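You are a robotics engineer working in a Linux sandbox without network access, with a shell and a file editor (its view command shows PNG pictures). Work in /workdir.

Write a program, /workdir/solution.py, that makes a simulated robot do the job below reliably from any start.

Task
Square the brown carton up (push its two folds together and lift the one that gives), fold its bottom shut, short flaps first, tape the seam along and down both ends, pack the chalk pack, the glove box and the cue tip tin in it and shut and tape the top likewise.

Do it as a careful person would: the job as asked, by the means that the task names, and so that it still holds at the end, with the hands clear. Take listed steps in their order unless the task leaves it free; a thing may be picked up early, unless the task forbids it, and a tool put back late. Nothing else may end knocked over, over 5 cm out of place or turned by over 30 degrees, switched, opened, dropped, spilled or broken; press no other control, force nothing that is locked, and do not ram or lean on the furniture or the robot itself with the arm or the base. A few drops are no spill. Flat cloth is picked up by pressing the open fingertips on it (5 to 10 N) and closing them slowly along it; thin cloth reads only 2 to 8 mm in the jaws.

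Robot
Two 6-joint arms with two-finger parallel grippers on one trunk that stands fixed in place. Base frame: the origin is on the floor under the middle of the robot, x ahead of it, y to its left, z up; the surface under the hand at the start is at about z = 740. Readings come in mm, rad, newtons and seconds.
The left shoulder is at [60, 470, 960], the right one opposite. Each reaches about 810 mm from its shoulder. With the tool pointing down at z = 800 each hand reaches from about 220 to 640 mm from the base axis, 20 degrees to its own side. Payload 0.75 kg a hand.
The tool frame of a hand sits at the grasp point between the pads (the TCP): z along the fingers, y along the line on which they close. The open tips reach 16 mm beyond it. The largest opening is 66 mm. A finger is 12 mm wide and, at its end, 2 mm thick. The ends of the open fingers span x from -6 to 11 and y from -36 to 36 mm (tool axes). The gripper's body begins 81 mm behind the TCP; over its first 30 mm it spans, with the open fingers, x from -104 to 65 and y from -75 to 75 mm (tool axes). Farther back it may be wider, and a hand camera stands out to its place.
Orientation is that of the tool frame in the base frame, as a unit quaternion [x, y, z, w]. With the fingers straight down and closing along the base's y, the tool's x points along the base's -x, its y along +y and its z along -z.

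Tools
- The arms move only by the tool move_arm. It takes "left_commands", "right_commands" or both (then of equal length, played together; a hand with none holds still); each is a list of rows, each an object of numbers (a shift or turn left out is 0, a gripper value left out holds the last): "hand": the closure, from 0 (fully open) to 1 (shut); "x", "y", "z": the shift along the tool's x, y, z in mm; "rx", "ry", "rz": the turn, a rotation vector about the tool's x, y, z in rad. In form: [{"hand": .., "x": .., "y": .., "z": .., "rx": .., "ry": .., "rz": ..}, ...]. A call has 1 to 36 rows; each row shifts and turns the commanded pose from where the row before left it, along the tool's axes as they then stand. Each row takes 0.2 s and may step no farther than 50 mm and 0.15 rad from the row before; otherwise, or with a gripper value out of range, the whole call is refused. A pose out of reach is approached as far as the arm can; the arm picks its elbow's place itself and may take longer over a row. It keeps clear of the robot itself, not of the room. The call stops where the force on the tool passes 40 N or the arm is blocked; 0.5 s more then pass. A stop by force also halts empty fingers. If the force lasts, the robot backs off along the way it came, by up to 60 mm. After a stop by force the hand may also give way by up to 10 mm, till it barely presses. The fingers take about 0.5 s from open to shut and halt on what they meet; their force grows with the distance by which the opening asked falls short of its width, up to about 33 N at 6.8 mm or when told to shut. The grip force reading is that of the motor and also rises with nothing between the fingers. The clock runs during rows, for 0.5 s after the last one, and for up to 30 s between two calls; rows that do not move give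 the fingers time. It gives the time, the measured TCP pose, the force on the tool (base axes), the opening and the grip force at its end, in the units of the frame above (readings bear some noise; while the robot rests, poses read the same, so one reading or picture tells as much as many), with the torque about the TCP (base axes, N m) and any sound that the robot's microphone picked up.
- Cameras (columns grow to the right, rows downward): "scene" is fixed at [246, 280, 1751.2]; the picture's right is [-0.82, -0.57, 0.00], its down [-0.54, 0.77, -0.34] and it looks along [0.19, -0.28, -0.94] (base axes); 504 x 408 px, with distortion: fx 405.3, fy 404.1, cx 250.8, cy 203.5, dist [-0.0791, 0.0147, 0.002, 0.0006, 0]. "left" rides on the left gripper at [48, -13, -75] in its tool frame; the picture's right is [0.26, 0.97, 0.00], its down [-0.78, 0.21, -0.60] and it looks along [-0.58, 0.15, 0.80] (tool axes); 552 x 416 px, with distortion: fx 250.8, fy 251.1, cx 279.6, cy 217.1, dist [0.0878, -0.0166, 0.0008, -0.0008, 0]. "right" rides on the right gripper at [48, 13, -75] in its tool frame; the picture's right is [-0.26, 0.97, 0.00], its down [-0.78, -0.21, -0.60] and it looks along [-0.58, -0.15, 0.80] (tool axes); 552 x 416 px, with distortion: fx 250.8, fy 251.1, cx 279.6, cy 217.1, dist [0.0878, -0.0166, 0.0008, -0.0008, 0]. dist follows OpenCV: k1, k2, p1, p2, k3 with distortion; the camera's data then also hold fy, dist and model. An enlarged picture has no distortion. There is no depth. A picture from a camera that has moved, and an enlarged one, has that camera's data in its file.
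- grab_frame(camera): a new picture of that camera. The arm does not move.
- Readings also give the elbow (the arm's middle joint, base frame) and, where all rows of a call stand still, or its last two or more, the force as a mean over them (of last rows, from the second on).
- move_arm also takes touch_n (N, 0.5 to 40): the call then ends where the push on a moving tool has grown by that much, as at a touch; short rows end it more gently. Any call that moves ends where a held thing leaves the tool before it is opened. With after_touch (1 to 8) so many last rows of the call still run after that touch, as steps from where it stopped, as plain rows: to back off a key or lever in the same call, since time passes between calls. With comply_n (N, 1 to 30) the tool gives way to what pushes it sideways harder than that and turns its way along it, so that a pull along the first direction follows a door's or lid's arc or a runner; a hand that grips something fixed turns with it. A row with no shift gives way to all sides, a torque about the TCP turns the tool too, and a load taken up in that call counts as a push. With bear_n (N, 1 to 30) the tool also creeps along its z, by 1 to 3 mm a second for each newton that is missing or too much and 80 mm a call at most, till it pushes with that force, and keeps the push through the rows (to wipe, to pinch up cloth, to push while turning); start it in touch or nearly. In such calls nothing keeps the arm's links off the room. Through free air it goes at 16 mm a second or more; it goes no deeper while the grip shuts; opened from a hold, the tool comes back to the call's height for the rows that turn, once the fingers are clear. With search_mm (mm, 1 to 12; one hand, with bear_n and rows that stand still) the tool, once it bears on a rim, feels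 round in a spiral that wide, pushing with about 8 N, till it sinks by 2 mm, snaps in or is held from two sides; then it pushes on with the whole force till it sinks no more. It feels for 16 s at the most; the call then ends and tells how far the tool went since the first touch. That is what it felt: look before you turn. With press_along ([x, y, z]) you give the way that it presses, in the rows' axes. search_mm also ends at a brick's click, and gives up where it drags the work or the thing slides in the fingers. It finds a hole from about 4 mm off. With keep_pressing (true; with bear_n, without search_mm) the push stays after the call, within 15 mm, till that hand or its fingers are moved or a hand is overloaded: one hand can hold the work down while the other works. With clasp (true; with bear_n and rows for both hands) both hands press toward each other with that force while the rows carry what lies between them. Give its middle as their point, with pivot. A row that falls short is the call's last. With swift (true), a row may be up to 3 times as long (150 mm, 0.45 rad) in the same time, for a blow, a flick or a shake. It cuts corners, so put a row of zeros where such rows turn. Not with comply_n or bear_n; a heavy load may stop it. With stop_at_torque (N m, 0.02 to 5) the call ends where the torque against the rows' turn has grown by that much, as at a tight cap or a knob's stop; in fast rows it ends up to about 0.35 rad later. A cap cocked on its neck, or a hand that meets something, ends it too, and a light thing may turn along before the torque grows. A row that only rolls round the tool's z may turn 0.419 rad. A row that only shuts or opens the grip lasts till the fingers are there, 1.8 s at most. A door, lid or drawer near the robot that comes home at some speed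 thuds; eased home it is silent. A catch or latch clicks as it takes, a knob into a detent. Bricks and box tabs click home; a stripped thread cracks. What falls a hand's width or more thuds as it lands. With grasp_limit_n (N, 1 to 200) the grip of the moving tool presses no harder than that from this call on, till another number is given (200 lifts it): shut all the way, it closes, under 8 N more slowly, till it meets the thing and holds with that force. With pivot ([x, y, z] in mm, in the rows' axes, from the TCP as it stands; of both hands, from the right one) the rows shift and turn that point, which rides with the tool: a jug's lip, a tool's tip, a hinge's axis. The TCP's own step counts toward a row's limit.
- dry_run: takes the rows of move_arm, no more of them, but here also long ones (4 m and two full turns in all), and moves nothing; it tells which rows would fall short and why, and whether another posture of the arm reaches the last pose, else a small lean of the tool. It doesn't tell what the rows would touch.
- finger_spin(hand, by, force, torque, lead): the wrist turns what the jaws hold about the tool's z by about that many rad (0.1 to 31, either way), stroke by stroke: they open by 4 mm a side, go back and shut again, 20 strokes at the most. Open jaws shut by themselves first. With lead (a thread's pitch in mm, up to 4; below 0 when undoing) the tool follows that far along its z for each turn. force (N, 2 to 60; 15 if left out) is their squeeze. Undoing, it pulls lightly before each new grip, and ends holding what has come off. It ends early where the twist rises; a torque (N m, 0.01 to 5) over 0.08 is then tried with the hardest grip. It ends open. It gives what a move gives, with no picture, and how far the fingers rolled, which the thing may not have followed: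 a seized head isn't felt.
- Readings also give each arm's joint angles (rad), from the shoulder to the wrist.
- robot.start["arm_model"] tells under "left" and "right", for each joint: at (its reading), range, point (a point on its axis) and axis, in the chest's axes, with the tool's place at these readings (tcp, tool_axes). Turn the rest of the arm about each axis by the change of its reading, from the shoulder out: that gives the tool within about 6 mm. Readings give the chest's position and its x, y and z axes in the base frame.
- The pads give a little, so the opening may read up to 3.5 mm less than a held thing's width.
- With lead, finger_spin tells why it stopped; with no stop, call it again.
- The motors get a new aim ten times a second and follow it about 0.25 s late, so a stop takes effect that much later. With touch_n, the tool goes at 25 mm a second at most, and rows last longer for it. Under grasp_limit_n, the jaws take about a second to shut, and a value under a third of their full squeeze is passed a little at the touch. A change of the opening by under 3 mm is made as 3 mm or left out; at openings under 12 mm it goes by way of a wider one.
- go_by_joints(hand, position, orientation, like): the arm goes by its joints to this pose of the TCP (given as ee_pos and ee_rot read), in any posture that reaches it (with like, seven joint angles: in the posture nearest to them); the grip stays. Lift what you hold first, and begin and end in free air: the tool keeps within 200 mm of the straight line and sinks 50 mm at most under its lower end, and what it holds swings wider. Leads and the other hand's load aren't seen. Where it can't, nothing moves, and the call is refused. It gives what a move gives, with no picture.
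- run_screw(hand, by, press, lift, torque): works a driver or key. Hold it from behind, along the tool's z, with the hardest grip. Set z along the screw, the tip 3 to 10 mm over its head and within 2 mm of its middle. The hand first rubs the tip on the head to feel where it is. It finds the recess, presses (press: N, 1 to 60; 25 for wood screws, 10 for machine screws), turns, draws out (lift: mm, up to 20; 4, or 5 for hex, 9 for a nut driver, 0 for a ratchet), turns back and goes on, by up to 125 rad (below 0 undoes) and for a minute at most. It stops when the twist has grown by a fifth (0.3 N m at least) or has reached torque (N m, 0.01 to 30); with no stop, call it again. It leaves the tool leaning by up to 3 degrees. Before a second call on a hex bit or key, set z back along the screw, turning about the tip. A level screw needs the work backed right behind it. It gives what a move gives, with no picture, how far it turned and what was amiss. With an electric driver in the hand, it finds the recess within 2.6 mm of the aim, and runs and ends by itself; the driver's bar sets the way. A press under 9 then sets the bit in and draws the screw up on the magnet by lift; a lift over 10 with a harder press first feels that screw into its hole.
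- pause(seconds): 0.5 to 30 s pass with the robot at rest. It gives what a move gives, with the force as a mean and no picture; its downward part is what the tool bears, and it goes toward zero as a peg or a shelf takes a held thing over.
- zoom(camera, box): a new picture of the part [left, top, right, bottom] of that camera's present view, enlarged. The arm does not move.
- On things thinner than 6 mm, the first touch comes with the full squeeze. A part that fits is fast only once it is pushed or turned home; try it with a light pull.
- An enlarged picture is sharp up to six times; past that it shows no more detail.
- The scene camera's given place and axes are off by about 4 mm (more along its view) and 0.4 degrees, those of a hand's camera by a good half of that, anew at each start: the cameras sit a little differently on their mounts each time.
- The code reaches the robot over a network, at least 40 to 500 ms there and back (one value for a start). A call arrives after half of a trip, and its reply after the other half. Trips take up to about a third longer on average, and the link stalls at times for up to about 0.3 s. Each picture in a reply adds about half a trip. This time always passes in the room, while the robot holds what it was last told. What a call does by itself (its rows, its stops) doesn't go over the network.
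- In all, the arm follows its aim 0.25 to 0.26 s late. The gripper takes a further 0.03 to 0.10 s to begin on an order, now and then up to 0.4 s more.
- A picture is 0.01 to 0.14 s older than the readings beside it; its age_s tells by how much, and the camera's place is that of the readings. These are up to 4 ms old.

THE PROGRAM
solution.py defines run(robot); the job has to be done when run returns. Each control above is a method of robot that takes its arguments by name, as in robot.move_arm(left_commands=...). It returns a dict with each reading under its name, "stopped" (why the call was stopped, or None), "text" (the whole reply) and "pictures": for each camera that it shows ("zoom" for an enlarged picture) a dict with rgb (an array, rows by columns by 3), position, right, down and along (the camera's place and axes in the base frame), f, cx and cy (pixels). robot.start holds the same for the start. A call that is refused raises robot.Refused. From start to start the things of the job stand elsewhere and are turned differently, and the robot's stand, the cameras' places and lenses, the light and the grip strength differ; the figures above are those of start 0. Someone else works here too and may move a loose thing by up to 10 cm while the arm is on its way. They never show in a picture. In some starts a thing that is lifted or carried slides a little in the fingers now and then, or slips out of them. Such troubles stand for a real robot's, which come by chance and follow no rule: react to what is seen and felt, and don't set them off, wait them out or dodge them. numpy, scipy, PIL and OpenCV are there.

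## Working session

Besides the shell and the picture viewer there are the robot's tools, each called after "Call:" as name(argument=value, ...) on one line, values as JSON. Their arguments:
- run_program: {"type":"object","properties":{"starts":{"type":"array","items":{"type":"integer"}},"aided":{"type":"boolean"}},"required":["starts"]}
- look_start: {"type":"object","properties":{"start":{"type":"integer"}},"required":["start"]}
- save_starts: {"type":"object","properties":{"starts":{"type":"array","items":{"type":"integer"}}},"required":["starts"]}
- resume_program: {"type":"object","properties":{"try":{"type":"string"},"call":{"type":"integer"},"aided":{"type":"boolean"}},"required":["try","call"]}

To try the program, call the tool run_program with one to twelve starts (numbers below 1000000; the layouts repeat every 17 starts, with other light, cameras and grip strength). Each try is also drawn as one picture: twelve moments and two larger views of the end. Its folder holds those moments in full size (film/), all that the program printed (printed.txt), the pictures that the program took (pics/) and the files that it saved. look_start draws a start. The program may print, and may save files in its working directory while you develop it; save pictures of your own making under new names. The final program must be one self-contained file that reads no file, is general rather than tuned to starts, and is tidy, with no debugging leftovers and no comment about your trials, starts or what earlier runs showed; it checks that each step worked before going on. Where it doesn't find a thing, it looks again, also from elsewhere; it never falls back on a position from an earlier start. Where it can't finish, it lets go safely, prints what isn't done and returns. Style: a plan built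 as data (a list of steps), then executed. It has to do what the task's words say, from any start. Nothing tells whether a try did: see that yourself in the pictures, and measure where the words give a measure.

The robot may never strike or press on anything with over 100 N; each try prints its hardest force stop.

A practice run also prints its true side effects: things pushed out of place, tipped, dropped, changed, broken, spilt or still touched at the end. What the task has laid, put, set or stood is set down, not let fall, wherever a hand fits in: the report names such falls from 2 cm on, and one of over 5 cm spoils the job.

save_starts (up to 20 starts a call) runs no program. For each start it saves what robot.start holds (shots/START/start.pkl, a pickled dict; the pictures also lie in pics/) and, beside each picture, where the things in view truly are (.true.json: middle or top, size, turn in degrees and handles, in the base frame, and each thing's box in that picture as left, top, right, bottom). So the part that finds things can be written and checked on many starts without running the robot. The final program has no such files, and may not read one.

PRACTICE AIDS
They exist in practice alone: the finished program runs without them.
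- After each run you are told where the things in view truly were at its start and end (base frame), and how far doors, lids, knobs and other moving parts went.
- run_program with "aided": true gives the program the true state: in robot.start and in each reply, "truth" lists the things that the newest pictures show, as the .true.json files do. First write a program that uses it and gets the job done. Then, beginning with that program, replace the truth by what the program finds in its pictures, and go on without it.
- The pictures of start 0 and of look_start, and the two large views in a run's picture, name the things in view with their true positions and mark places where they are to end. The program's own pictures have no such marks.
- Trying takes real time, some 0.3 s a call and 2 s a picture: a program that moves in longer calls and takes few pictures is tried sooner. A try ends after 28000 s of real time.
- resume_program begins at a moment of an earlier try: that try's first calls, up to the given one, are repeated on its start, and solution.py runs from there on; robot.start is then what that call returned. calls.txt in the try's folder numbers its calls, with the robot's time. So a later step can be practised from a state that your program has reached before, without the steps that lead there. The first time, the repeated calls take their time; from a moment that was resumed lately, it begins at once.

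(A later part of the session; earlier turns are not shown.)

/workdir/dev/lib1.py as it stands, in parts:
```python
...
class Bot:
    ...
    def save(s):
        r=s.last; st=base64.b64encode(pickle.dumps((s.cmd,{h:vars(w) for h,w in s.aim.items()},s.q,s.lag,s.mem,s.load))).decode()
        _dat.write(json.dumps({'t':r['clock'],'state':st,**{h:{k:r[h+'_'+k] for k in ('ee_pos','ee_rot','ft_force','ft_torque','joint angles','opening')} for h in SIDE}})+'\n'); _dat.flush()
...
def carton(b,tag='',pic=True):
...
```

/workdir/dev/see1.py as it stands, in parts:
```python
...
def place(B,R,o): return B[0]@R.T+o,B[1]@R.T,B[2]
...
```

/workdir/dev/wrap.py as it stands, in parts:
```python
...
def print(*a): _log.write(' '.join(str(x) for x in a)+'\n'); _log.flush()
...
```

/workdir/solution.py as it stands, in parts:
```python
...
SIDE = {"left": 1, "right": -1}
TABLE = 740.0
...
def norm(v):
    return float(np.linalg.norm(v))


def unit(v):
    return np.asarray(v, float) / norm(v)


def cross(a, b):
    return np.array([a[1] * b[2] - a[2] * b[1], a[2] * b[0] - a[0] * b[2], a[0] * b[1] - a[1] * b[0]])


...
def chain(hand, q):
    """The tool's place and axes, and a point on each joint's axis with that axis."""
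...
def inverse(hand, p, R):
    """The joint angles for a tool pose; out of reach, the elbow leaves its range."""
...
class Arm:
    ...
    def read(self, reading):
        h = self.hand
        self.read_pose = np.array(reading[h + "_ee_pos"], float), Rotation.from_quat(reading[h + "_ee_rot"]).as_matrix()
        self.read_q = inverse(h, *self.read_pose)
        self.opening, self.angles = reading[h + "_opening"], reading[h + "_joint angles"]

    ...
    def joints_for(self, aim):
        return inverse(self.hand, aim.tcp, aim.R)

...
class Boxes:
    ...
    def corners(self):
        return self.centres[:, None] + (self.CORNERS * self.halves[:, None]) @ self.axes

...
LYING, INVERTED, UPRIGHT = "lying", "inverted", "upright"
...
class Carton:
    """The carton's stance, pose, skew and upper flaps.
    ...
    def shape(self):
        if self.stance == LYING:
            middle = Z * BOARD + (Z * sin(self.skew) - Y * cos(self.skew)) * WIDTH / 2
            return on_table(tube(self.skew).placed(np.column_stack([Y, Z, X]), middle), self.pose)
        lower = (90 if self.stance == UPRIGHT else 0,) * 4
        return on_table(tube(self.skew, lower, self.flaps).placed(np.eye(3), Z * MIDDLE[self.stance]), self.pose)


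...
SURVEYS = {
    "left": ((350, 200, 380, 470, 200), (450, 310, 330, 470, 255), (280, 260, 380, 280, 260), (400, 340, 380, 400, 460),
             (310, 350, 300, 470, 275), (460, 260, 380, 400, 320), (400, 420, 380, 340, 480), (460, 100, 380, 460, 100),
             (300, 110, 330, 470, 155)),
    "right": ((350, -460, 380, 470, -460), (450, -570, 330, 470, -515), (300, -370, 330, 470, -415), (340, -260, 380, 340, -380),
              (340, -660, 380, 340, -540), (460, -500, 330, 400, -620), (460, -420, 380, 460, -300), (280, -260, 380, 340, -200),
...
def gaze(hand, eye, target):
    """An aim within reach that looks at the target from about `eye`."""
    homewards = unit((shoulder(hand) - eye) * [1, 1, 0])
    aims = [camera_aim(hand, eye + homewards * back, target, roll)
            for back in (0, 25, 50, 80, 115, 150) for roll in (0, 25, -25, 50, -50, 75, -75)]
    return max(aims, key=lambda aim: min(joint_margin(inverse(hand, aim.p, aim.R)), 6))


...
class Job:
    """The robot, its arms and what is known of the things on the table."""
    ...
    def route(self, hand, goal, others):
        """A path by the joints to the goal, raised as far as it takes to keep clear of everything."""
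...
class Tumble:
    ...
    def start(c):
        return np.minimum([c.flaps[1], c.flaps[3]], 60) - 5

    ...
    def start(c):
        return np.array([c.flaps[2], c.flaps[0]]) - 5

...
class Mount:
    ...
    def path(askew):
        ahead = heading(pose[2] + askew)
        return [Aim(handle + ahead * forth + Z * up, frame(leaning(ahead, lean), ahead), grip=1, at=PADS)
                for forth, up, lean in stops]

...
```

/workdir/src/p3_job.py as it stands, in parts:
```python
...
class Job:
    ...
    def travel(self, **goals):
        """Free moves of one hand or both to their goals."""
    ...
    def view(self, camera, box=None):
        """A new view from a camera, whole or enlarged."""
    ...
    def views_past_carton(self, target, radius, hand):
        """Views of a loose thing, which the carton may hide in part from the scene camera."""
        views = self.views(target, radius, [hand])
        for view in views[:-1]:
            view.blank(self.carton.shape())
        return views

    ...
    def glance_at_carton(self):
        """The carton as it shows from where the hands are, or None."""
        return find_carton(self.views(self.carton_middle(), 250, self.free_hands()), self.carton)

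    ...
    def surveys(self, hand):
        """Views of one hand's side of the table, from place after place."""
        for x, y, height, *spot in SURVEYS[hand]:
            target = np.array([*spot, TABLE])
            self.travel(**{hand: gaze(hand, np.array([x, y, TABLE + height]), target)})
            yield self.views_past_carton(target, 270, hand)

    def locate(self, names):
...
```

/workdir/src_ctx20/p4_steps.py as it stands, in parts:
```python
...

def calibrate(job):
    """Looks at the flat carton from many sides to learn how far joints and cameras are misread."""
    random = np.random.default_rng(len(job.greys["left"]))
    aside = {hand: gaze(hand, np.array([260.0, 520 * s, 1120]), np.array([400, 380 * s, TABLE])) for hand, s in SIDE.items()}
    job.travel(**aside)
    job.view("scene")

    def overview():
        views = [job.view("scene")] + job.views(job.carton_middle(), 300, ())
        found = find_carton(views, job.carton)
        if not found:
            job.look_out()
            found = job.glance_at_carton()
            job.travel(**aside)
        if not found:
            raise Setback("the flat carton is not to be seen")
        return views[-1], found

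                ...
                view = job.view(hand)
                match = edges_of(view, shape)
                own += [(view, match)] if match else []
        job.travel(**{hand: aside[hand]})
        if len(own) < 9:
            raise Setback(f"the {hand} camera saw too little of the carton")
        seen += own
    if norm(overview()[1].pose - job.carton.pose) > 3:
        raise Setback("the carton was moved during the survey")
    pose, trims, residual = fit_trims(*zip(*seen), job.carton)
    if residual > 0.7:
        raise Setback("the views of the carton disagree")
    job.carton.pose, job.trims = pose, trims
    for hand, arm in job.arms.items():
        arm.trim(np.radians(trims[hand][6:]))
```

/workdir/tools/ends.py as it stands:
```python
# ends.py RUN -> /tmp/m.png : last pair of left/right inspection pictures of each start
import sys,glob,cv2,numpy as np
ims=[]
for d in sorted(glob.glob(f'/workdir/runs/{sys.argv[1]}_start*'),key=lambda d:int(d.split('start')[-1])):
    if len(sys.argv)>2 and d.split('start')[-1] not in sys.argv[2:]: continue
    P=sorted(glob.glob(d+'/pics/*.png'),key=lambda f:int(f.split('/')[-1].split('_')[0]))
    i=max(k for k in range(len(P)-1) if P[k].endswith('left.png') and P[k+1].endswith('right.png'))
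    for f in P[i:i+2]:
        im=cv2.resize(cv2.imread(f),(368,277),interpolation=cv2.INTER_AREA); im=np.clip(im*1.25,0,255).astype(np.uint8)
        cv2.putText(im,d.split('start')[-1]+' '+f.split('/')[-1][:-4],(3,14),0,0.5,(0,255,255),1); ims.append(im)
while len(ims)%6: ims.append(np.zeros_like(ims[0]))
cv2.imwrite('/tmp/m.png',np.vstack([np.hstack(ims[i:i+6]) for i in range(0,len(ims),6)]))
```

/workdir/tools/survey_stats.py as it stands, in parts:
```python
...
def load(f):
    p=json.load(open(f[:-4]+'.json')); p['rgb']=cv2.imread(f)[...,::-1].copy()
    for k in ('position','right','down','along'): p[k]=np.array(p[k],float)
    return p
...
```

View /tmp/m.png

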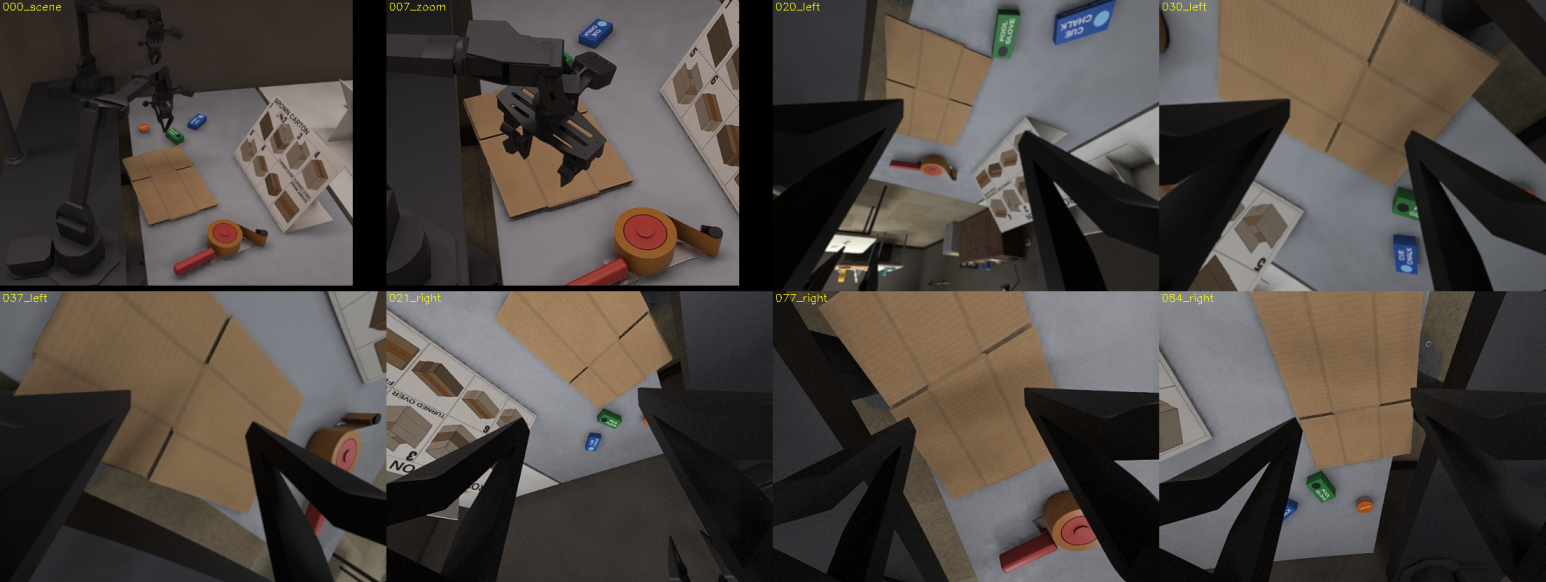

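```bash
cd /workdir && sed -n '/^def gaze/,/^class Job/p;/    def hand_points/,/^$/p;/    def look_out/,/^$/p' solution.py | cut -c1-170; grep -n "self.carton = \|self.scene = " solution.py | head -4; python3 - <<'EOF'
import glob,json,numpy as np
seen={}
for f in glob.glob('/workdir/runs/*_start*/pics/000_scene.json')+glob.glob('/workdir/shots/*/pics/000_scene.json'):
    p=json.load(open(f)); seen[tuple(np.round(p['position']))]=f
C=np.array(list(seen)); np.save('/tmp/cams.npy',C)
print(len(C),C.min(0),C.max(0)); print(json.load(open('/workdir/runs/130_start197/pics/000_scene.json'))['position'])
print(sorted([tuple(map(int,c)) for c in C if c[1]<-600],key=lambda c:c[2]))
EOF
```

```text
def gaze(hand, eye, target):
    """An aim within reach that looks at the target from about `eye`."""
    homewards = unit((shoulder(hand) - eye) * [1, 1, 0])
    aims = [camera_aim(hand, eye + homewards * back, target, roll)
            for back in (0, 25, 50, 80, 115, 150) for roll in (0, 25, -25, 50, -50, 75, -75)]
    return max(aims, key=lambda aim: min(joint_margin(inverse(hand, aim.p, aim.R)), 6))


def rooms_left(points, floor, back=630):
    """How far points keep from the floor height, the leaflet at the back, the wall on the left and the robot's platform."""
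    x, y, z = points.T
    return [room.min() for room in (z - floor, back + 0.3 * (z - TABLE) - x, 610 - y, np.maximum(x - 200, z - 835))]


def elbow_room(hand, q):
    return 590 - chain(hand, q)[2][2][1]


class Job:
    def hand_points(self, hand, q):
        p, R = forward(hand, q)
        return p + np.vstack([HAND_POINTS, self.arms[hand].carried]) @ R.T

    def look_out(self, target=WORK_SPOT, choice=0):
        height = min(target[2] + 390, 1240)
        goals = {hand: gaze(hand, np.array([*LOOKOUTS[hand][choice], height]), target) for hand in self.free_hands()}
        goals = {hand: goal for hand, goal in goals.items()
                 if np.abs(self.arms[hand].joints_for(goal) - self.arms[hand].q).max() > 0.05}
        if goals:
            self.travel(**goals)

835:        self.scene = None
836:        self.carton = Carton(LYING, np.array([400.0, -60, 0]), 2.0)
965:            self.scene = view
998:                self.carton = found
173 [ -696. -1543.  1038.] [ 400.  524. 2158.]
[223.3, -1067.8, 1664.7]
[(84, -803, 1038), (56, -768, 1045), (91, -812, 1050), (90, -846, 1066), (115, -816, 1071), (212, -886, 1077), (108, -784, 1077), (185, -834, 1079), (158, -826, 1082), (73, -770, 1084), (41, -1141, 1086), (76, -778, 1094), (294, -1129, 1101), (111, -804, 1118), (99, -769, 1120), (172, -1104, 1126), (54, -1071, 1128), (101, -766, 1136), (221, -825, 1137), (-33, -1101, 1140), (92, -758, 1140), (66, -1073, 1140), (42, -746, 1146), (174, -727, 1149), (343, -834, 1152), (230, -821, 1155), (57, -745, 1159), (-1, -1538, 1164), (-28, -1098, 1164), (314, -1248, 1167), (-34, -1114, 1169), (14, -1543, 1172), (-30, -1096, 1174), (89, -770, 1177), (16, -713, 1181), (148, -838, 1185), (28, -718, 1186), (23, -1120, 1186), (288, -875, 1188), (138, -776, 1191), (110, -762,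 1204), (1, -688, 1211), (14, -703, 1220), (35, -704, 1221), (15, -692, 1222), (250, -789, 1226), (-4, -678, 1226), (62, -724, 1232), (110, -762, 1236), (17, -685, 1237), (12, -681, 1240), (-17, -674, 1240), (52, -700, 1242), (25, -709, 1242), (-9, -677, 1244), (17, -1102, 1244), (211, -834, 1251), (-32, -664, 1257), (-79, -1053, 1258), (172, -753, 1260), (166, -1489, 1267), (192, -1140, 1270), (-43, -1124, 1283), (42, -1082, 1291), (-65, -1057, 1309), (269, -1199, 1326), (-64, -1045, 1339), (128, -1163, 1344), (145, -1150, 1388), (-74, -1016, 1393), (-102, -978, 1400), (-87, -984, 1402), (-195, -1406, 1407), (400, -675, 1518), (303, -636, 1558), (-696, -989, 1565), (223, -1068, 1665), (64, -716, 1824)]
```

```bash
cd /workdir && cat > /tmp/hid.py <<'EOF'
import sys,numpy as np
sys.path.insert(0,'/workdir')
import solution as S
from solution import *
C=np.vstack([np.load('/tmp/cams.npy')])
def cands(hand):
    s=SIDE[hand]
    places=[(260,520*s,380,400,380*s),*SURVEYS[hand]]
    return [gaze(hand,np.array([x,y,TABLE+h],float),np.array([*spot,TABLE])) for x,y,h,*spot in places]
A={h:cands(h) for h in SIDE}
def hidden(hand,aim,eye,carton):
    p,_,j,_=chain(hand,inverse(hand,aim.p,aim.R))
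    limbs=np.vstack([np.linspace(a,b,8) for a,b in zip(j[1:4],[*j[2:4],p])])
    rays=carton.shape().corners().reshape(-1,3)-eye; rays/=np.linalg.norm(rays,axis=1)[:,None]
    return (np.linalg.norm(np.cross((limbs-eye)[:,None],rays),axis=2).min(0)<65).mean()
c0=Carton(LYING,np.array([400.,-60,0]),2.)
for h in SIDE:
    H=np.array([[hidden(h,a,e,c0) for a in A[h]] for e in C])
    print(h,'default pct',np.percentile(H[:,0],[50,75,90,95,100]).round(2),'best',np.percentile(H.min(1),[50,75,90,95,100]).round(2))
    for i in np.argsort(-H[:,0])[:16]:
        if H[i,0]>0.1: print('  ',C[i].astype(int).tolist(),(H[i]*100).round().astype(int).tolist())
c=Carton(LYING,np.array([330.,-53,11]),2.)
print('197 true',[round(hidden('right',a,np.array([223,-1068,1665.]),c),2) for a in A['right']])
EOF
python3 /tmp/hid.py
```

```text
left default pct [0.   0.   0.   0.   0.04] best [0. 0. 0. 0. 0.]
right default pct [0.   0.   0.2  0.29 0.75] best [0.   0.   0.04 0.1  0.44]
   [223, -1068, 1665] [75, 38, 79, 54, 17, 83, 54, 31, 8, 4]
   [250, -789, 1226] [67, 12, 0, 31, 0, 17, 0, 0, 0, 0]
   [211, -834, 1251] [58, 8, 0, 25, 0, 12, 0, 0, 0, 0]
   [172, -753, 1260] [54, 5, 33, 38, 0, 11, 21, 4, 0, 0]
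   [-696, -989, 1565] [46, 54, 41, 48, 46, 42, 43, 41, 46, 46]
   [-32, -664, 1257] [44, 75, 88, 62, 75, 96, 88, 83, 62, 75]
   [138, -776, 1191] [29, 0, 12, 8, 0, 0, 10, 4, 0, 0]
   [145, -1150, 1388] [29, 6, 0, 12, 0, 29, 0, 0, 0, 0]
   [-17, -674, 1240] [29, 60, 96, 50, 60, 100, 92, 88, 54, 65]
   [174, -727, 1149] [29, 0, 0, 7, 0, 0, 0, 0, 0, 0]
   [110, -762, 1236] [29, 0, 42, 8, 0, 17, 42, 17, 0, 4]
   [64, -716, 1824] [29, 50, 25, 65, 71, 12, 25, 47, 50, 58]
   [303, -636, 1558] [25, 77, 23, 81, 57, 0, 50, 75, 25, 29]
   [230, -821, 1155] [21, 0, 0, 12, 0, 21, 0, 0, 0, 0]
   [1, -688, 1211] [21, 50, 88, 38, 50, 88, 79, 75, 38, 58]
   [288, -875, 1188] [21, 12, 0, 17, 0, 75, 2, 0, 0, 0]
197 true [np.float64(0.71), np.float64(0.32), np.float64(0.75), np.float64(0.38), np.float64(0.17), np.float64(0.92), np.float64(0.61), np.float64(0.29), np.float64(0.08), np.float64(0.12)]
```

```bash
cd /workdir && python3 - <<'EOF'
def sub(f,a,b):
    s=open(f).read(); assert s.count(a)==1,(f,a); open(f,'w').write(s.replace(a,b))
sub('src/p3_job.py','''def rooms_left(points''','''def overlooking(hand, x, y, height, *spot):
    """The aim that looks at a spot on the table from that place and height over it."""
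    return gaze(hand, np.array([x, y, TABLE + height]), np.array([*spot, TABLE]))


def rooms_left(points''')
sub('src/p3_job.py','''        for x, y, height, *spot in SURVEYS[hand]:
            target = np.array([*spot, TABLE])
            self.travel(**{hand: gaze(hand, np.array([x, y, TABLE + height]), target)})
            yield self.views_past_carton(target, 270, hand)
''','''        for place in SURVEYS[hand]:
            self.travel(**{hand: overlooking(hand, *place)})
            yield self.views_past_carton(np.array([*place[3:], TABLE]), 270, hand)
''')
sub('src/p4_steps.py','''def calibrate(job):''','''def hidden_share(job, hand, aim):
    """How much of the carton an arm with that aim hides from the scene camera."""
    tip, _, joints, _ = chain(hand, job.arms[hand].joints_for(aim))
    limbs = np.vstack([np.linspace(a, b, 8) for a, b in zip(joints[1:4], [*joints[2:4], tip])]) - job.scene.C
    rays = np.array([unit(corner - job.scene.C) for corner in job.carton.shape().corners().reshape(-1, 3)])
    return (np.linalg.norm(np.cross(limbs[:, None], rays), axis=2).min(0) < 65).mean()


def calibrate(job):''')
sub('src/p4_steps.py','''    aside = {hand: gaze(hand, np.array([260.0, 520 * s, 1120]), np.array([400, 380 * s, TABLE])) for hand, s in SIDE.items()}
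    job.travel(**aside)
    job.view("scene")

    def overview():
        views''','''    aside = {hand: overlooking(hand, 260, 520 * s, 380, 400, 380 * s) for hand, s in SIDE.items()}
    job.travel(**aside)
    job.view("scene")
    out_of_view = {hand: min([aside[hand]] + [overlooking(hand, *place) for place in SURVEYS[hand]],
                             key=lambda aim: max(hidden_share(job, hand, aim), 0.2)) for hand in SIDE}

    def overview():
        job.travel(**out_of_view)
        views''')
sub('src/p4_steps.py','''            found = job.glance_at_carton()
            job.travel(**aside)
''','''            found = job.glance_at_carton()
        job.travel(**aside)
''')
sub('src/p4_steps.py','"the carton was moved during the survey"','"the carton does not show where it did before the survey"')
EOF
cat src/p*.py > solution.py && python3 -c "import solution" && sed -n '/    def travel/,/^$/p' solution.py; python3 tools/ends.py 130 179 189 190 191 192 193 194 195 196 198 199 && python3 -c "
import cv2;i=cv2.imread('/tmp/m.png');cv2.imwrite('/tmp/m.png',cv2.resize(i,None,fx=.8,fy=.8,interpolation=cv2.INTER_AREA))"
```

```text
    def travel(self, **goals):
        """Free moves of one hand or both to their goals."""
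        still = [self.hand_points(hand, arm.q) for hand, arm in self.arms.items() if hand not in goals]
        others = np.vstack(still + [np.zeros((0, 3))])
        self.play({hand: self.route(hand, goal, others) for hand, goal in goals.items()})
        for hand in goals:
            if norm(self.arms[hand].error()) > 20:
                self.anchor(self.arms[hand])
```

View /tmp/m.png

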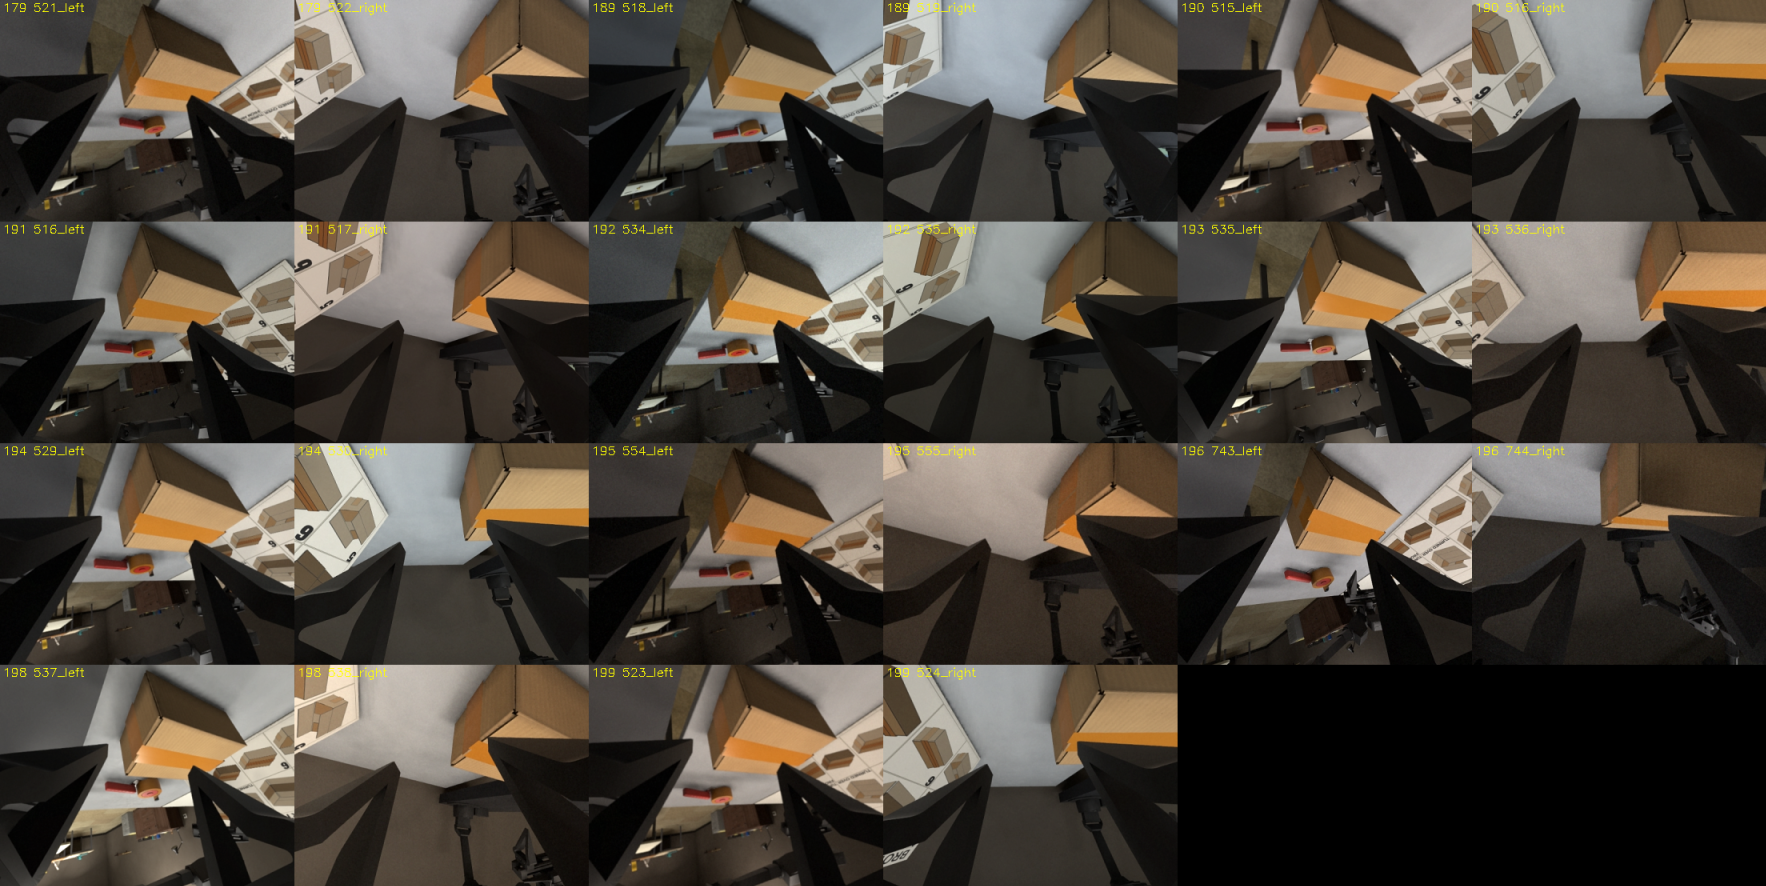

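```bash
cd /workdir && sed -n '/    def route/,/^$/p;/    def play/,/^$/p' solution.py | cut -c1-150 | head -60; python3 - <<'EOF'
import glob,cv2,numpy as np
P=sorted(glob.glob('/workdir/runs/130_start196/pics/*.png'),key=lambda f:int(f.split('/')[-1].split('_')[0]))
n=lambda f:int(f.split('/')[-1].split('_')[0])
pairs=[k for k in range(len(P)-1) if P[k].endswith('left.png') and P[k+1].endswith('right.png') and n(P[k])>590]
print([n(P[k]) for k in pairs])
sel=[pairs[2],pairs[3],pairs[-2],pairs[-1]]
rows=[]
for j in (0,1):
    r=[]
    for k in sel:
        im=cv2.imread(P[k+j])[:230,170:552] if j else cv2.imread(P[k])[:230,150:532]
        im=np.clip(im*1.9,0,255).astype(np.uint8); cv2.putText(im,P[k+j].split('/')[-1],(3,14),0,0.5,(0,255,255),1); r.append(im)
    rows.append(np.hstack(r))
cv2.imwrite('/tmp/m.png',np.vstack(rows))
EOF
```

```text
    def play(self, paths, **options):
        """Runs one aim a row for each hand given; a stop on the way or a row that falls short is a setback."""
        for hand in paths:
            if not self.arms[hand].anchored:
                self.anchor(self.arms[hand])
        n = max(map(len, paths.values()))
        for first in range(0, n, 36):
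            try:
                rows = {hand + "_commands": [self.arms[hand].row(path[min(i, len(path) - 1)])
                                             for i in range(first, min(n, first + 36))] for hand, path in paths.items()}
                reply = self.take(self.robot.move_arm(**rows, **options))
                stopped = reply["stopped"] or next((line for line in reply["text"].splitlines() if "out of reach" in line), None)
            except (Setback, self.robot.Refused) as trouble:
                stopped = str(trouble)
            if stopped:
                for arm in self.arms.values():
                    arm.restart()
                raise Setback(f"a move was stopped: {stopped}")

    def route(self, hand, goal, others):
        """A path by the joints to the goal, raised as far as it takes to keep clear of everything."""
        arm, carton = self.arms[hand], self.carton.shape()
        start, end = arm.q, arm.joints_for(goal)
        if arm.margin(end) < -3:
            raise Setback(f"the {hand} arm cannot reach {np.round(goal.tcp)}")

[591, 599, 602, 606, 615, 619, 623, 632, 635, 654, 681, 685, 689, 693, 697, 717, 735, 739, 743]
```

View /tmp/m.png

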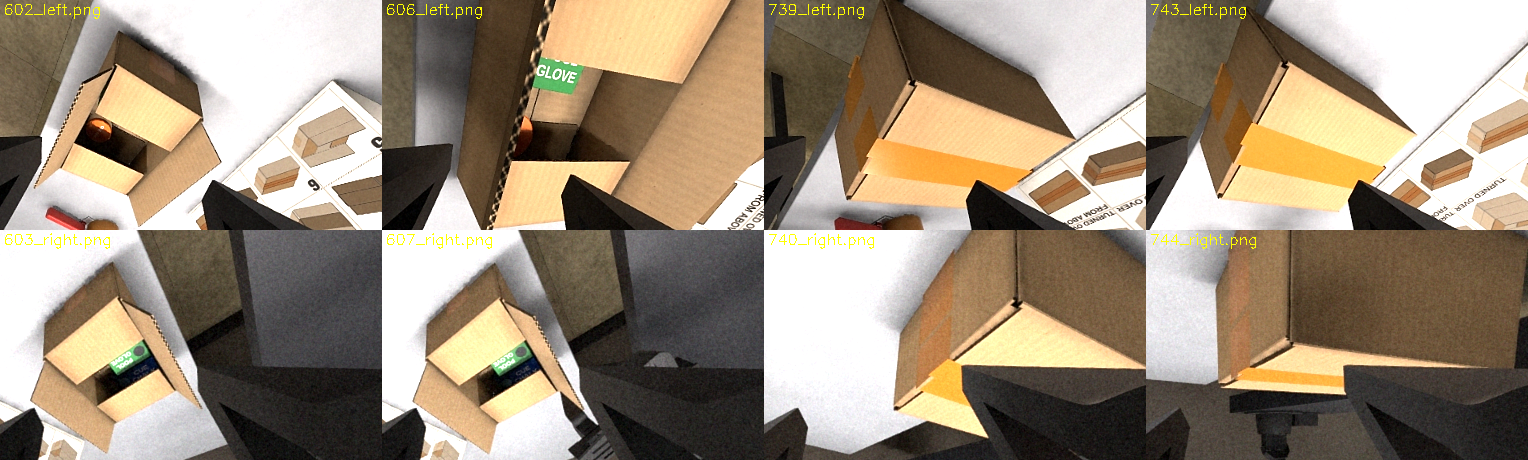

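```bash
cd /workdir && python3 - <<'EOF'
import pickle,glob,numpy as np,types
import solution as S
st=pickle.load(open(sorted(glob.glob('shots/*/start.pkl'))[0],'rb'))
job=S.Job(types.SimpleNamespace(start=st,Refused=RuntimeError))
for hand,s in S.SIDE.items():
    a=S.overlooking(hand,260,520*s,380,400,380*s); arm=job.arms[hand]
    arm.q=arm.joints_for(a); arm.aim=a
    print(hand,len(job.route(hand,a,np.zeros((0,3)))),[len(job.route(hand,S.overlooking(hand,*p),np.zeros((0,3)))) for p in S.SURVEYS[hand]])
job.scene=types.SimpleNamespace(C=np.array([223,-1068,1665.]))
print([round(float(S.hidden_share(job,'right',S.overlooking('right',*p))),2) for p in S.SURVEYS['right']])
EOF
awk 'length>132' solution.py | wc -l
```

```text
left 1 [12, 10, 9, 8, 7, 14, 7, 16, 16]
right 1 [4, 6, 6, 8, 6, 10, 6, 9, 12]
[0.38, 0.79, 0.54, 0.17, 0.83, 0.54, 0.31, 0.08, 0.04]
2
```

Call:
run_program(starts=[197,200,201,202,203,204,205,206,207,208,209,210])

```text
start 197: the program ran to its end; ended at 865 s after 499 calls; force stops 0; side effects: none; picture: runs/131_start197/film.png
truly, at the start (base frame, mm): brown carton middle [330.0, -53.0, 742.0], turned -79.0 degrees; chalk pack middle [542.0, 228.0, 753.0], turned -133.0 degrees; brown carton inside top [287.0, -62.0, 818.0], turned -79.0 degrees; glove box middle [420.0, 133.0, 756.0], turned 118.0 degrees; cue tip tin middle [294.0, 215.0, 752.0], turned -159.0 degrees; brown carton left wall middle [323.0, -19.0, 748.0], turned to 2.0 degrees (shut 90.0, open 0.0); brown carton left top flap middle [407.0, -2.0, 748.0], turned to 0.0 degrees (shut 90.0, open 0.0); brown carton front top flap middle [417.0, -35.0, 742.0], turned to 0.0 degrees (shut 90.0, open 0.0); brown carton left bottom flap middle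 [240.0, -35.0, 748.0], turned to 0.0 degrees (shut 90.0, open 0.0); brown carton front bottom flap middle [243.0, -70.0, 742.0], turned to 0.0 degrees (shut 90.0, open 0.0); brown carton back wall middle [360.0, -200.0, 751.0], turned to 178.0 degrees (shut 90.0, open 0.0); brown carton back top flap middle [447.0, -182.0, 751.0], turned to 0.0 degrees (shut 90.0, open 0.0); brown carton back bottom flap middle [273.0, -217.0, 751.0], turned to 0.0 degrees (shut 90.0, open 0.0); brown carton right wall middle [367.0, -235.0, 744.0], turned to 2.0 degrees (shut 90.0, open 0.0); brown carton right top flap middle [450.0, -218.0, 744.0], turned to -0.0 degrees (shut 90.0, open 0.0); brown carton right bottom flap middle [284.0, -251.0, 744.0], turned to -0.0 degrees (shut 90.0, open 0.0)
truly, at the end (base frame, mm): brown carton middle [370.0, -43.0, 792.0], turned 4.0 degrees; brown carton back top flap middle [385.0, -157.0, 843.0], turned to 90.2 degrees (shut 90.0, open 0.0); brown carton left top flap middle [305.0, -123.0, 839.0], turned to 90.0 degrees (shut 90.0, open 0.0); brown carton front top flap middle [373.0, -81.0, 843.0], turned to 90.3 degrees (shut 90.0, open 0.0); brown carton back wall middle [387.0, -195.0, 792.0], turned to 92.4 degrees (shut 90.0, open 0.0); brown carton right top flap middle [452.0, -115.0, 839.0], turned to 90.1 degrees (shut 90.0, open 0.0); brown carton left wall middle [267.0, -127.0, 792.0], turned to 87.6 degrees (shut 90.0, open 0.0); brown carton back bottom flap middle [385.0, -157.0, 742.0], turned to 90.0 degrees (shut 90.0, open 0.0); brown carton right wall middle [490.0, -111.0, 792.0], turned to 87.6 degrees (shut 90.0, open 0.0)
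truly, parts that move: brown carton left wall turns from 90 (shut) to 0 (open) degrees: 2 at the start, 2 to 135 on the way, 87.6 at the end; brown carton left top flap turns from 90 (shut) to 0 (open) degrees: 0 at the start, 0 to 150.6 on the way, 90 at the end; brown carton front top flap turns from 90 (shut) to 0 (open) degrees: 0 at the start, -50.9 to 90.3 on the way, 90.3 at the end; brown carton left bottom flap turns from 90 (shut) to 0 (open) degrees: 0 at the start, 0 to 150.5 on the way, 89.7 at the end; brown carton front bottom flap turns from 90 (shut) to 0 (open) degrees: 0 at the start, -1.8 to 90.3 on the way, 90 at the end; brown carton back wall turns from 90 (shut) to 0 (open) degrees: 178 at the start, 45 to 178 on the way, 92.4 at the end; brown carton back top flap turns from 90 (shut) to 0 (open) degrees: 0 at the start, -50.7 to 90.3 on the way, 90.2 at the end; brown carton back bottom flap turns from 90 (shut) to 0 (open) degrees: 0 at the start, -1.5 to 90.3 on the way, 90 at the end
The carton is packed and taped.

start 200: the program ran to its end; ended at 912 s after 474 calls; force stops 0; side effects: none; picture: runs/131_start200/film.png
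truly, at the start (base frame, mm): brown carton middle [455.0, -55.0, 742.0], turned -90.0 degrees; chalk pack middle [620.0, 269.0, 753.0], turned -163.0 degrees; brown carton inside top [410.0, -55.0, 818.0], turned -90.0 degrees; glove box middle [552.0, 107.0, 756.0], turned 0.0 degrees; cue tip tin middle [470.0, 214.0, 752.0], turned 68.0 degrees; brown carton back bottom flap middle [366.0, -205.0, 751.0], turned to 0.0 degrees (shut 90.0, open 0.0); brown carton back wall middle [455.0, -205.0, 751.0], turned to 178.0 degrees (shut 90.0, open 0.0); brown carton right bottom flap middle [370.0, -240.0, 744.0], turned to -0.0 degrees (shut 90.0, open 0.0); brown carton right wall middle [455.0, -240.0, 744.0], turned to 2.0 degrees (shut 90.0, open 0.0); brown carton front bottom flap middle [366.0, -55.0, 742.0], turned to 0.0 degrees (shut 90.0, open 0.0); brown carton left bottom flap middle [370.0, -20.0, 748.0], turned to 0.0 degrees (shut 90.0, open 0.0); brown carton left wall middle [455.0, -20.0, 748.0], turned to 2.0 degrees (shut 90.0, open 0.0); brown carton back top flap middle [544.0, -205.0, 751.0], turned to 0.0 degrees (shut 90.0, open 0.0); brown carton right top flap middle [540.0, -240.0, 744.0], turned to -0.0 degrees (shut 90.0, open 0.0); brown carton front top flap middle [544.0, -55.0, 742.0], turned to 0.0 degrees (shut 90.0, open 0.0); brown carton left top flap middle [540.0, -20.0, 748.0], turned to 0.0 degrees (shut 90.0, open 0.0)
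truly, at the end (base frame, mm): brown carton middle [369.0, -39.0, 792.0], turned 7.0 degrees; brown carton back top flap middle [389.0, -153.0, 843.0], turned to 90.0 degrees (shut 90.0, open 0.0); brown carton left top flap middle [308.0, -122.0, 839.0], turned to 90.0 degrees (shut 90.0, open 0.0); brown carton front top flap middle [373.0, -77.0, 843.0], turned to 90.3 degrees (shut 90.0, open 0.0); brown carton back wall middle [393.0, -191.0, 792.0], turned to 92.5 degrees (shut 90.0, open 0.0); brown carton right top flap middle [455.0, -108.0, 839.0], turned to 90.2 degrees (shut 90.0, open 0.0); brown carton left wall middle [270.0, -128.0, 792.0], turned to 87.5 degrees (shut 90.0, open 0.0); brown carton back bottom flap middle [389.0, -153.0, 742.0], turned to 90.0 degrees (shut 90.0, open 0.0); brown carton right wall middle [492.0, -102.0, 792.0], turned to 87.5 degrees (shut 90.0, open 0.0)
truly, parts that move: brown carton back bottom flap turns from 90 (shut) to 0 (open) degrees: 0 at the start, 0 to 90.3 on the way, 90 at the end; brown carton back wall turns from 90 (shut) to 0 (open) degrees: 178 at the start, 45 to 178 on the way, 92.5 at the end; brown carton right bottom flap turns from 90 (shut) to 0 (open) degrees: -0 at the start, -0 to 150.2 on the way, 89.7 at the end; brown carton right wall turns from 90 (shut) to 0 (open) degrees: 2 at the start, 2 to 135 on the way, 87.5 at the end; brown carton front bottom flap turns from 90 (shut) to 0 (open) degrees: 0 at the start, -1.2 to 90.3 on the way, 90 at the end; brown carton left bottom flap turns from 90 (shut) to 0 (open) degrees: 0 at the start, 0 to 149.7 on the way, 89.7 at the end; brown carton left wall turns from 90 (shut) to 0 (open) degrees: 2 at the start, 2 to 135 on the way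, 87.5 at the end; brown carton back top flap turns from 90 (shut) to 0 (open) degrees: 0 at the start, -44.8 to 90.1 on the way, 90 at the end
The carton is packed and taped.

start 201: the program ran to its end; ended at 817 s after 473 calls; force stops 0; side effects: none; picture: runs/131_start201/film.png
truly, at the start (base frame, mm): brown carton middle [351.0, -79.0, 742.0], turned -67.0 degrees; chalk pack middle [354.0, 232.0, 753.0], turned -168.0 degrees; brown carton inside top [310.0, -96.0, 818.0], turned -67.0 degrees; glove box middle [481.0, 130.0, 756.0], turned 114.0 degrees; cue tip tin middle [527.0, -5.0, 752.0], turned 6.0 degrees; brown carton front bottom flap middle [269.0, -113.0, 742.0], turned to 0.0 degrees (shut 90.0, open 0.0); brown carton left bottom flap middle [260.0, -79.0, 748.0], turned to 0.0 degrees (shut 90.0, open 0.0); brown carton back bottom flap middle [327.0, -252.0, 751.0], turned to 0.0 degrees (shut 90.0, open 0.0); brown carton left wall middle [338.0, -47.0, 748.0], turned to 2.0 degrees (shut 90.0, open 0.0); brown carton back wall middle [409.0, -218.0, 751.0], turned to 178.0 degrees (shut 90.0, open 0.0); brown carton right bottom flap middle [344.0, -283.0, 744.0], turned to -0.0 degrees (shut 90.0, open 0.0); brown carton right wall middle [423.0, -250.0, 744.0], turned to 2.0 degrees (shut 90.0, open 0.0); brown carton front top flap middle [434.0, -45.0, 742.0], turned to 0.0 degrees (shut 90.0, open 0.0); brown carton left top flap middle [416.0, -14.0, 748.0], turned to 0.0 degrees (shut 90.0, open 0.0); brown carton back top flap middle [491.0, -184.0, 751.0], turned to 0.0 degrees (shut 90.0, open 0.0); brown carton right top flap middle [501.0, -218.0, 744.0], turned to -0.0 degrees (shut 90.0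, open 0.0)
truly, at the end (base frame, mm): brown carton middle [397.0, -188.0, 792.0], turned -174.0 degrees; brown carton front top flap middle [393.0, -150.0, 843.0], turned to 90.2 degrees (shut 90.0, open 0.0); brown carton right top flap middle [313.0, -118.0, 839.0], turned to 90.0 degrees (shut 90.0, open 0.0); brown carton back top flap middle [379.0, -74.0, 843.0], turned to 90.3 degrees (shut 90.0, open 0.0); brown carton left top flap middle [459.0, -106.0, 839.0], turned to 90.1 degrees (shut 90.0, open 0.0); brown carton right wall middle [275.0, -124.0, 792.0], turned to 87.4 degrees (shut 90.0, open 0.0); brown carton back wall middle [375.0, -36.0, 792.0], turned to 92.6 degrees (shut 90.0, open 0.0); brown carton front bottom flap middle [393.0, -150.0, 742.0], turned to 90.0 degrees (shut 90.0, open 0.0); brown carton left wall middle [497.0, -100.0, 792.0], turned to 87.4 degrees (shut 90.0, open 0.0)
truly, parts that move: brown carton front bottom flap turns from 90 (shut) to 0 (open) degrees: 0 at the start, -1.8 to 90.3 on the way, 90 at the end; brown carton left bottom flap turns from 90 (shut) to 0 (open) degrees: 0 at the start, 0 to 149.5 on the way, 89.7 at the end; brown carton back bottom flap turns from 90 (shut) to 0 (open) degrees: 0 at the start, -2 to 90.3 on the way, 90 at the end; brown carton left wall turns from 90 (shut) to 0 (open) degrees: 2 at the start, 2 to 135 on the way, 87.4 at the end; brown carton back wall turns from 90 (shut) to 0 (open) degrees: 178 at the start, 45 to 178 on the way, 92.6 at the end; brown carton right bottom flap turns from 90 (shut) to 0 (open) degrees: -0 at the start, -0 to 149.8 on the way, 89.7 at the end; brown carton right wall turns from 90 (shut) to 0 (open) degrees: 2 at the start, 2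 to 135 on the way, 87.4 at the end; brown carton front top flap turns from 90 (shut) to 0 (open) degrees: 0 at the start, -50.9 to 90.3 on the way, 90.2 at the end
The carton is packed and taped.

start 202: the program ran to its end; ended at 865 s after 503 calls; force stops 0; side effects: none; picture: runs/131_start202/film.png
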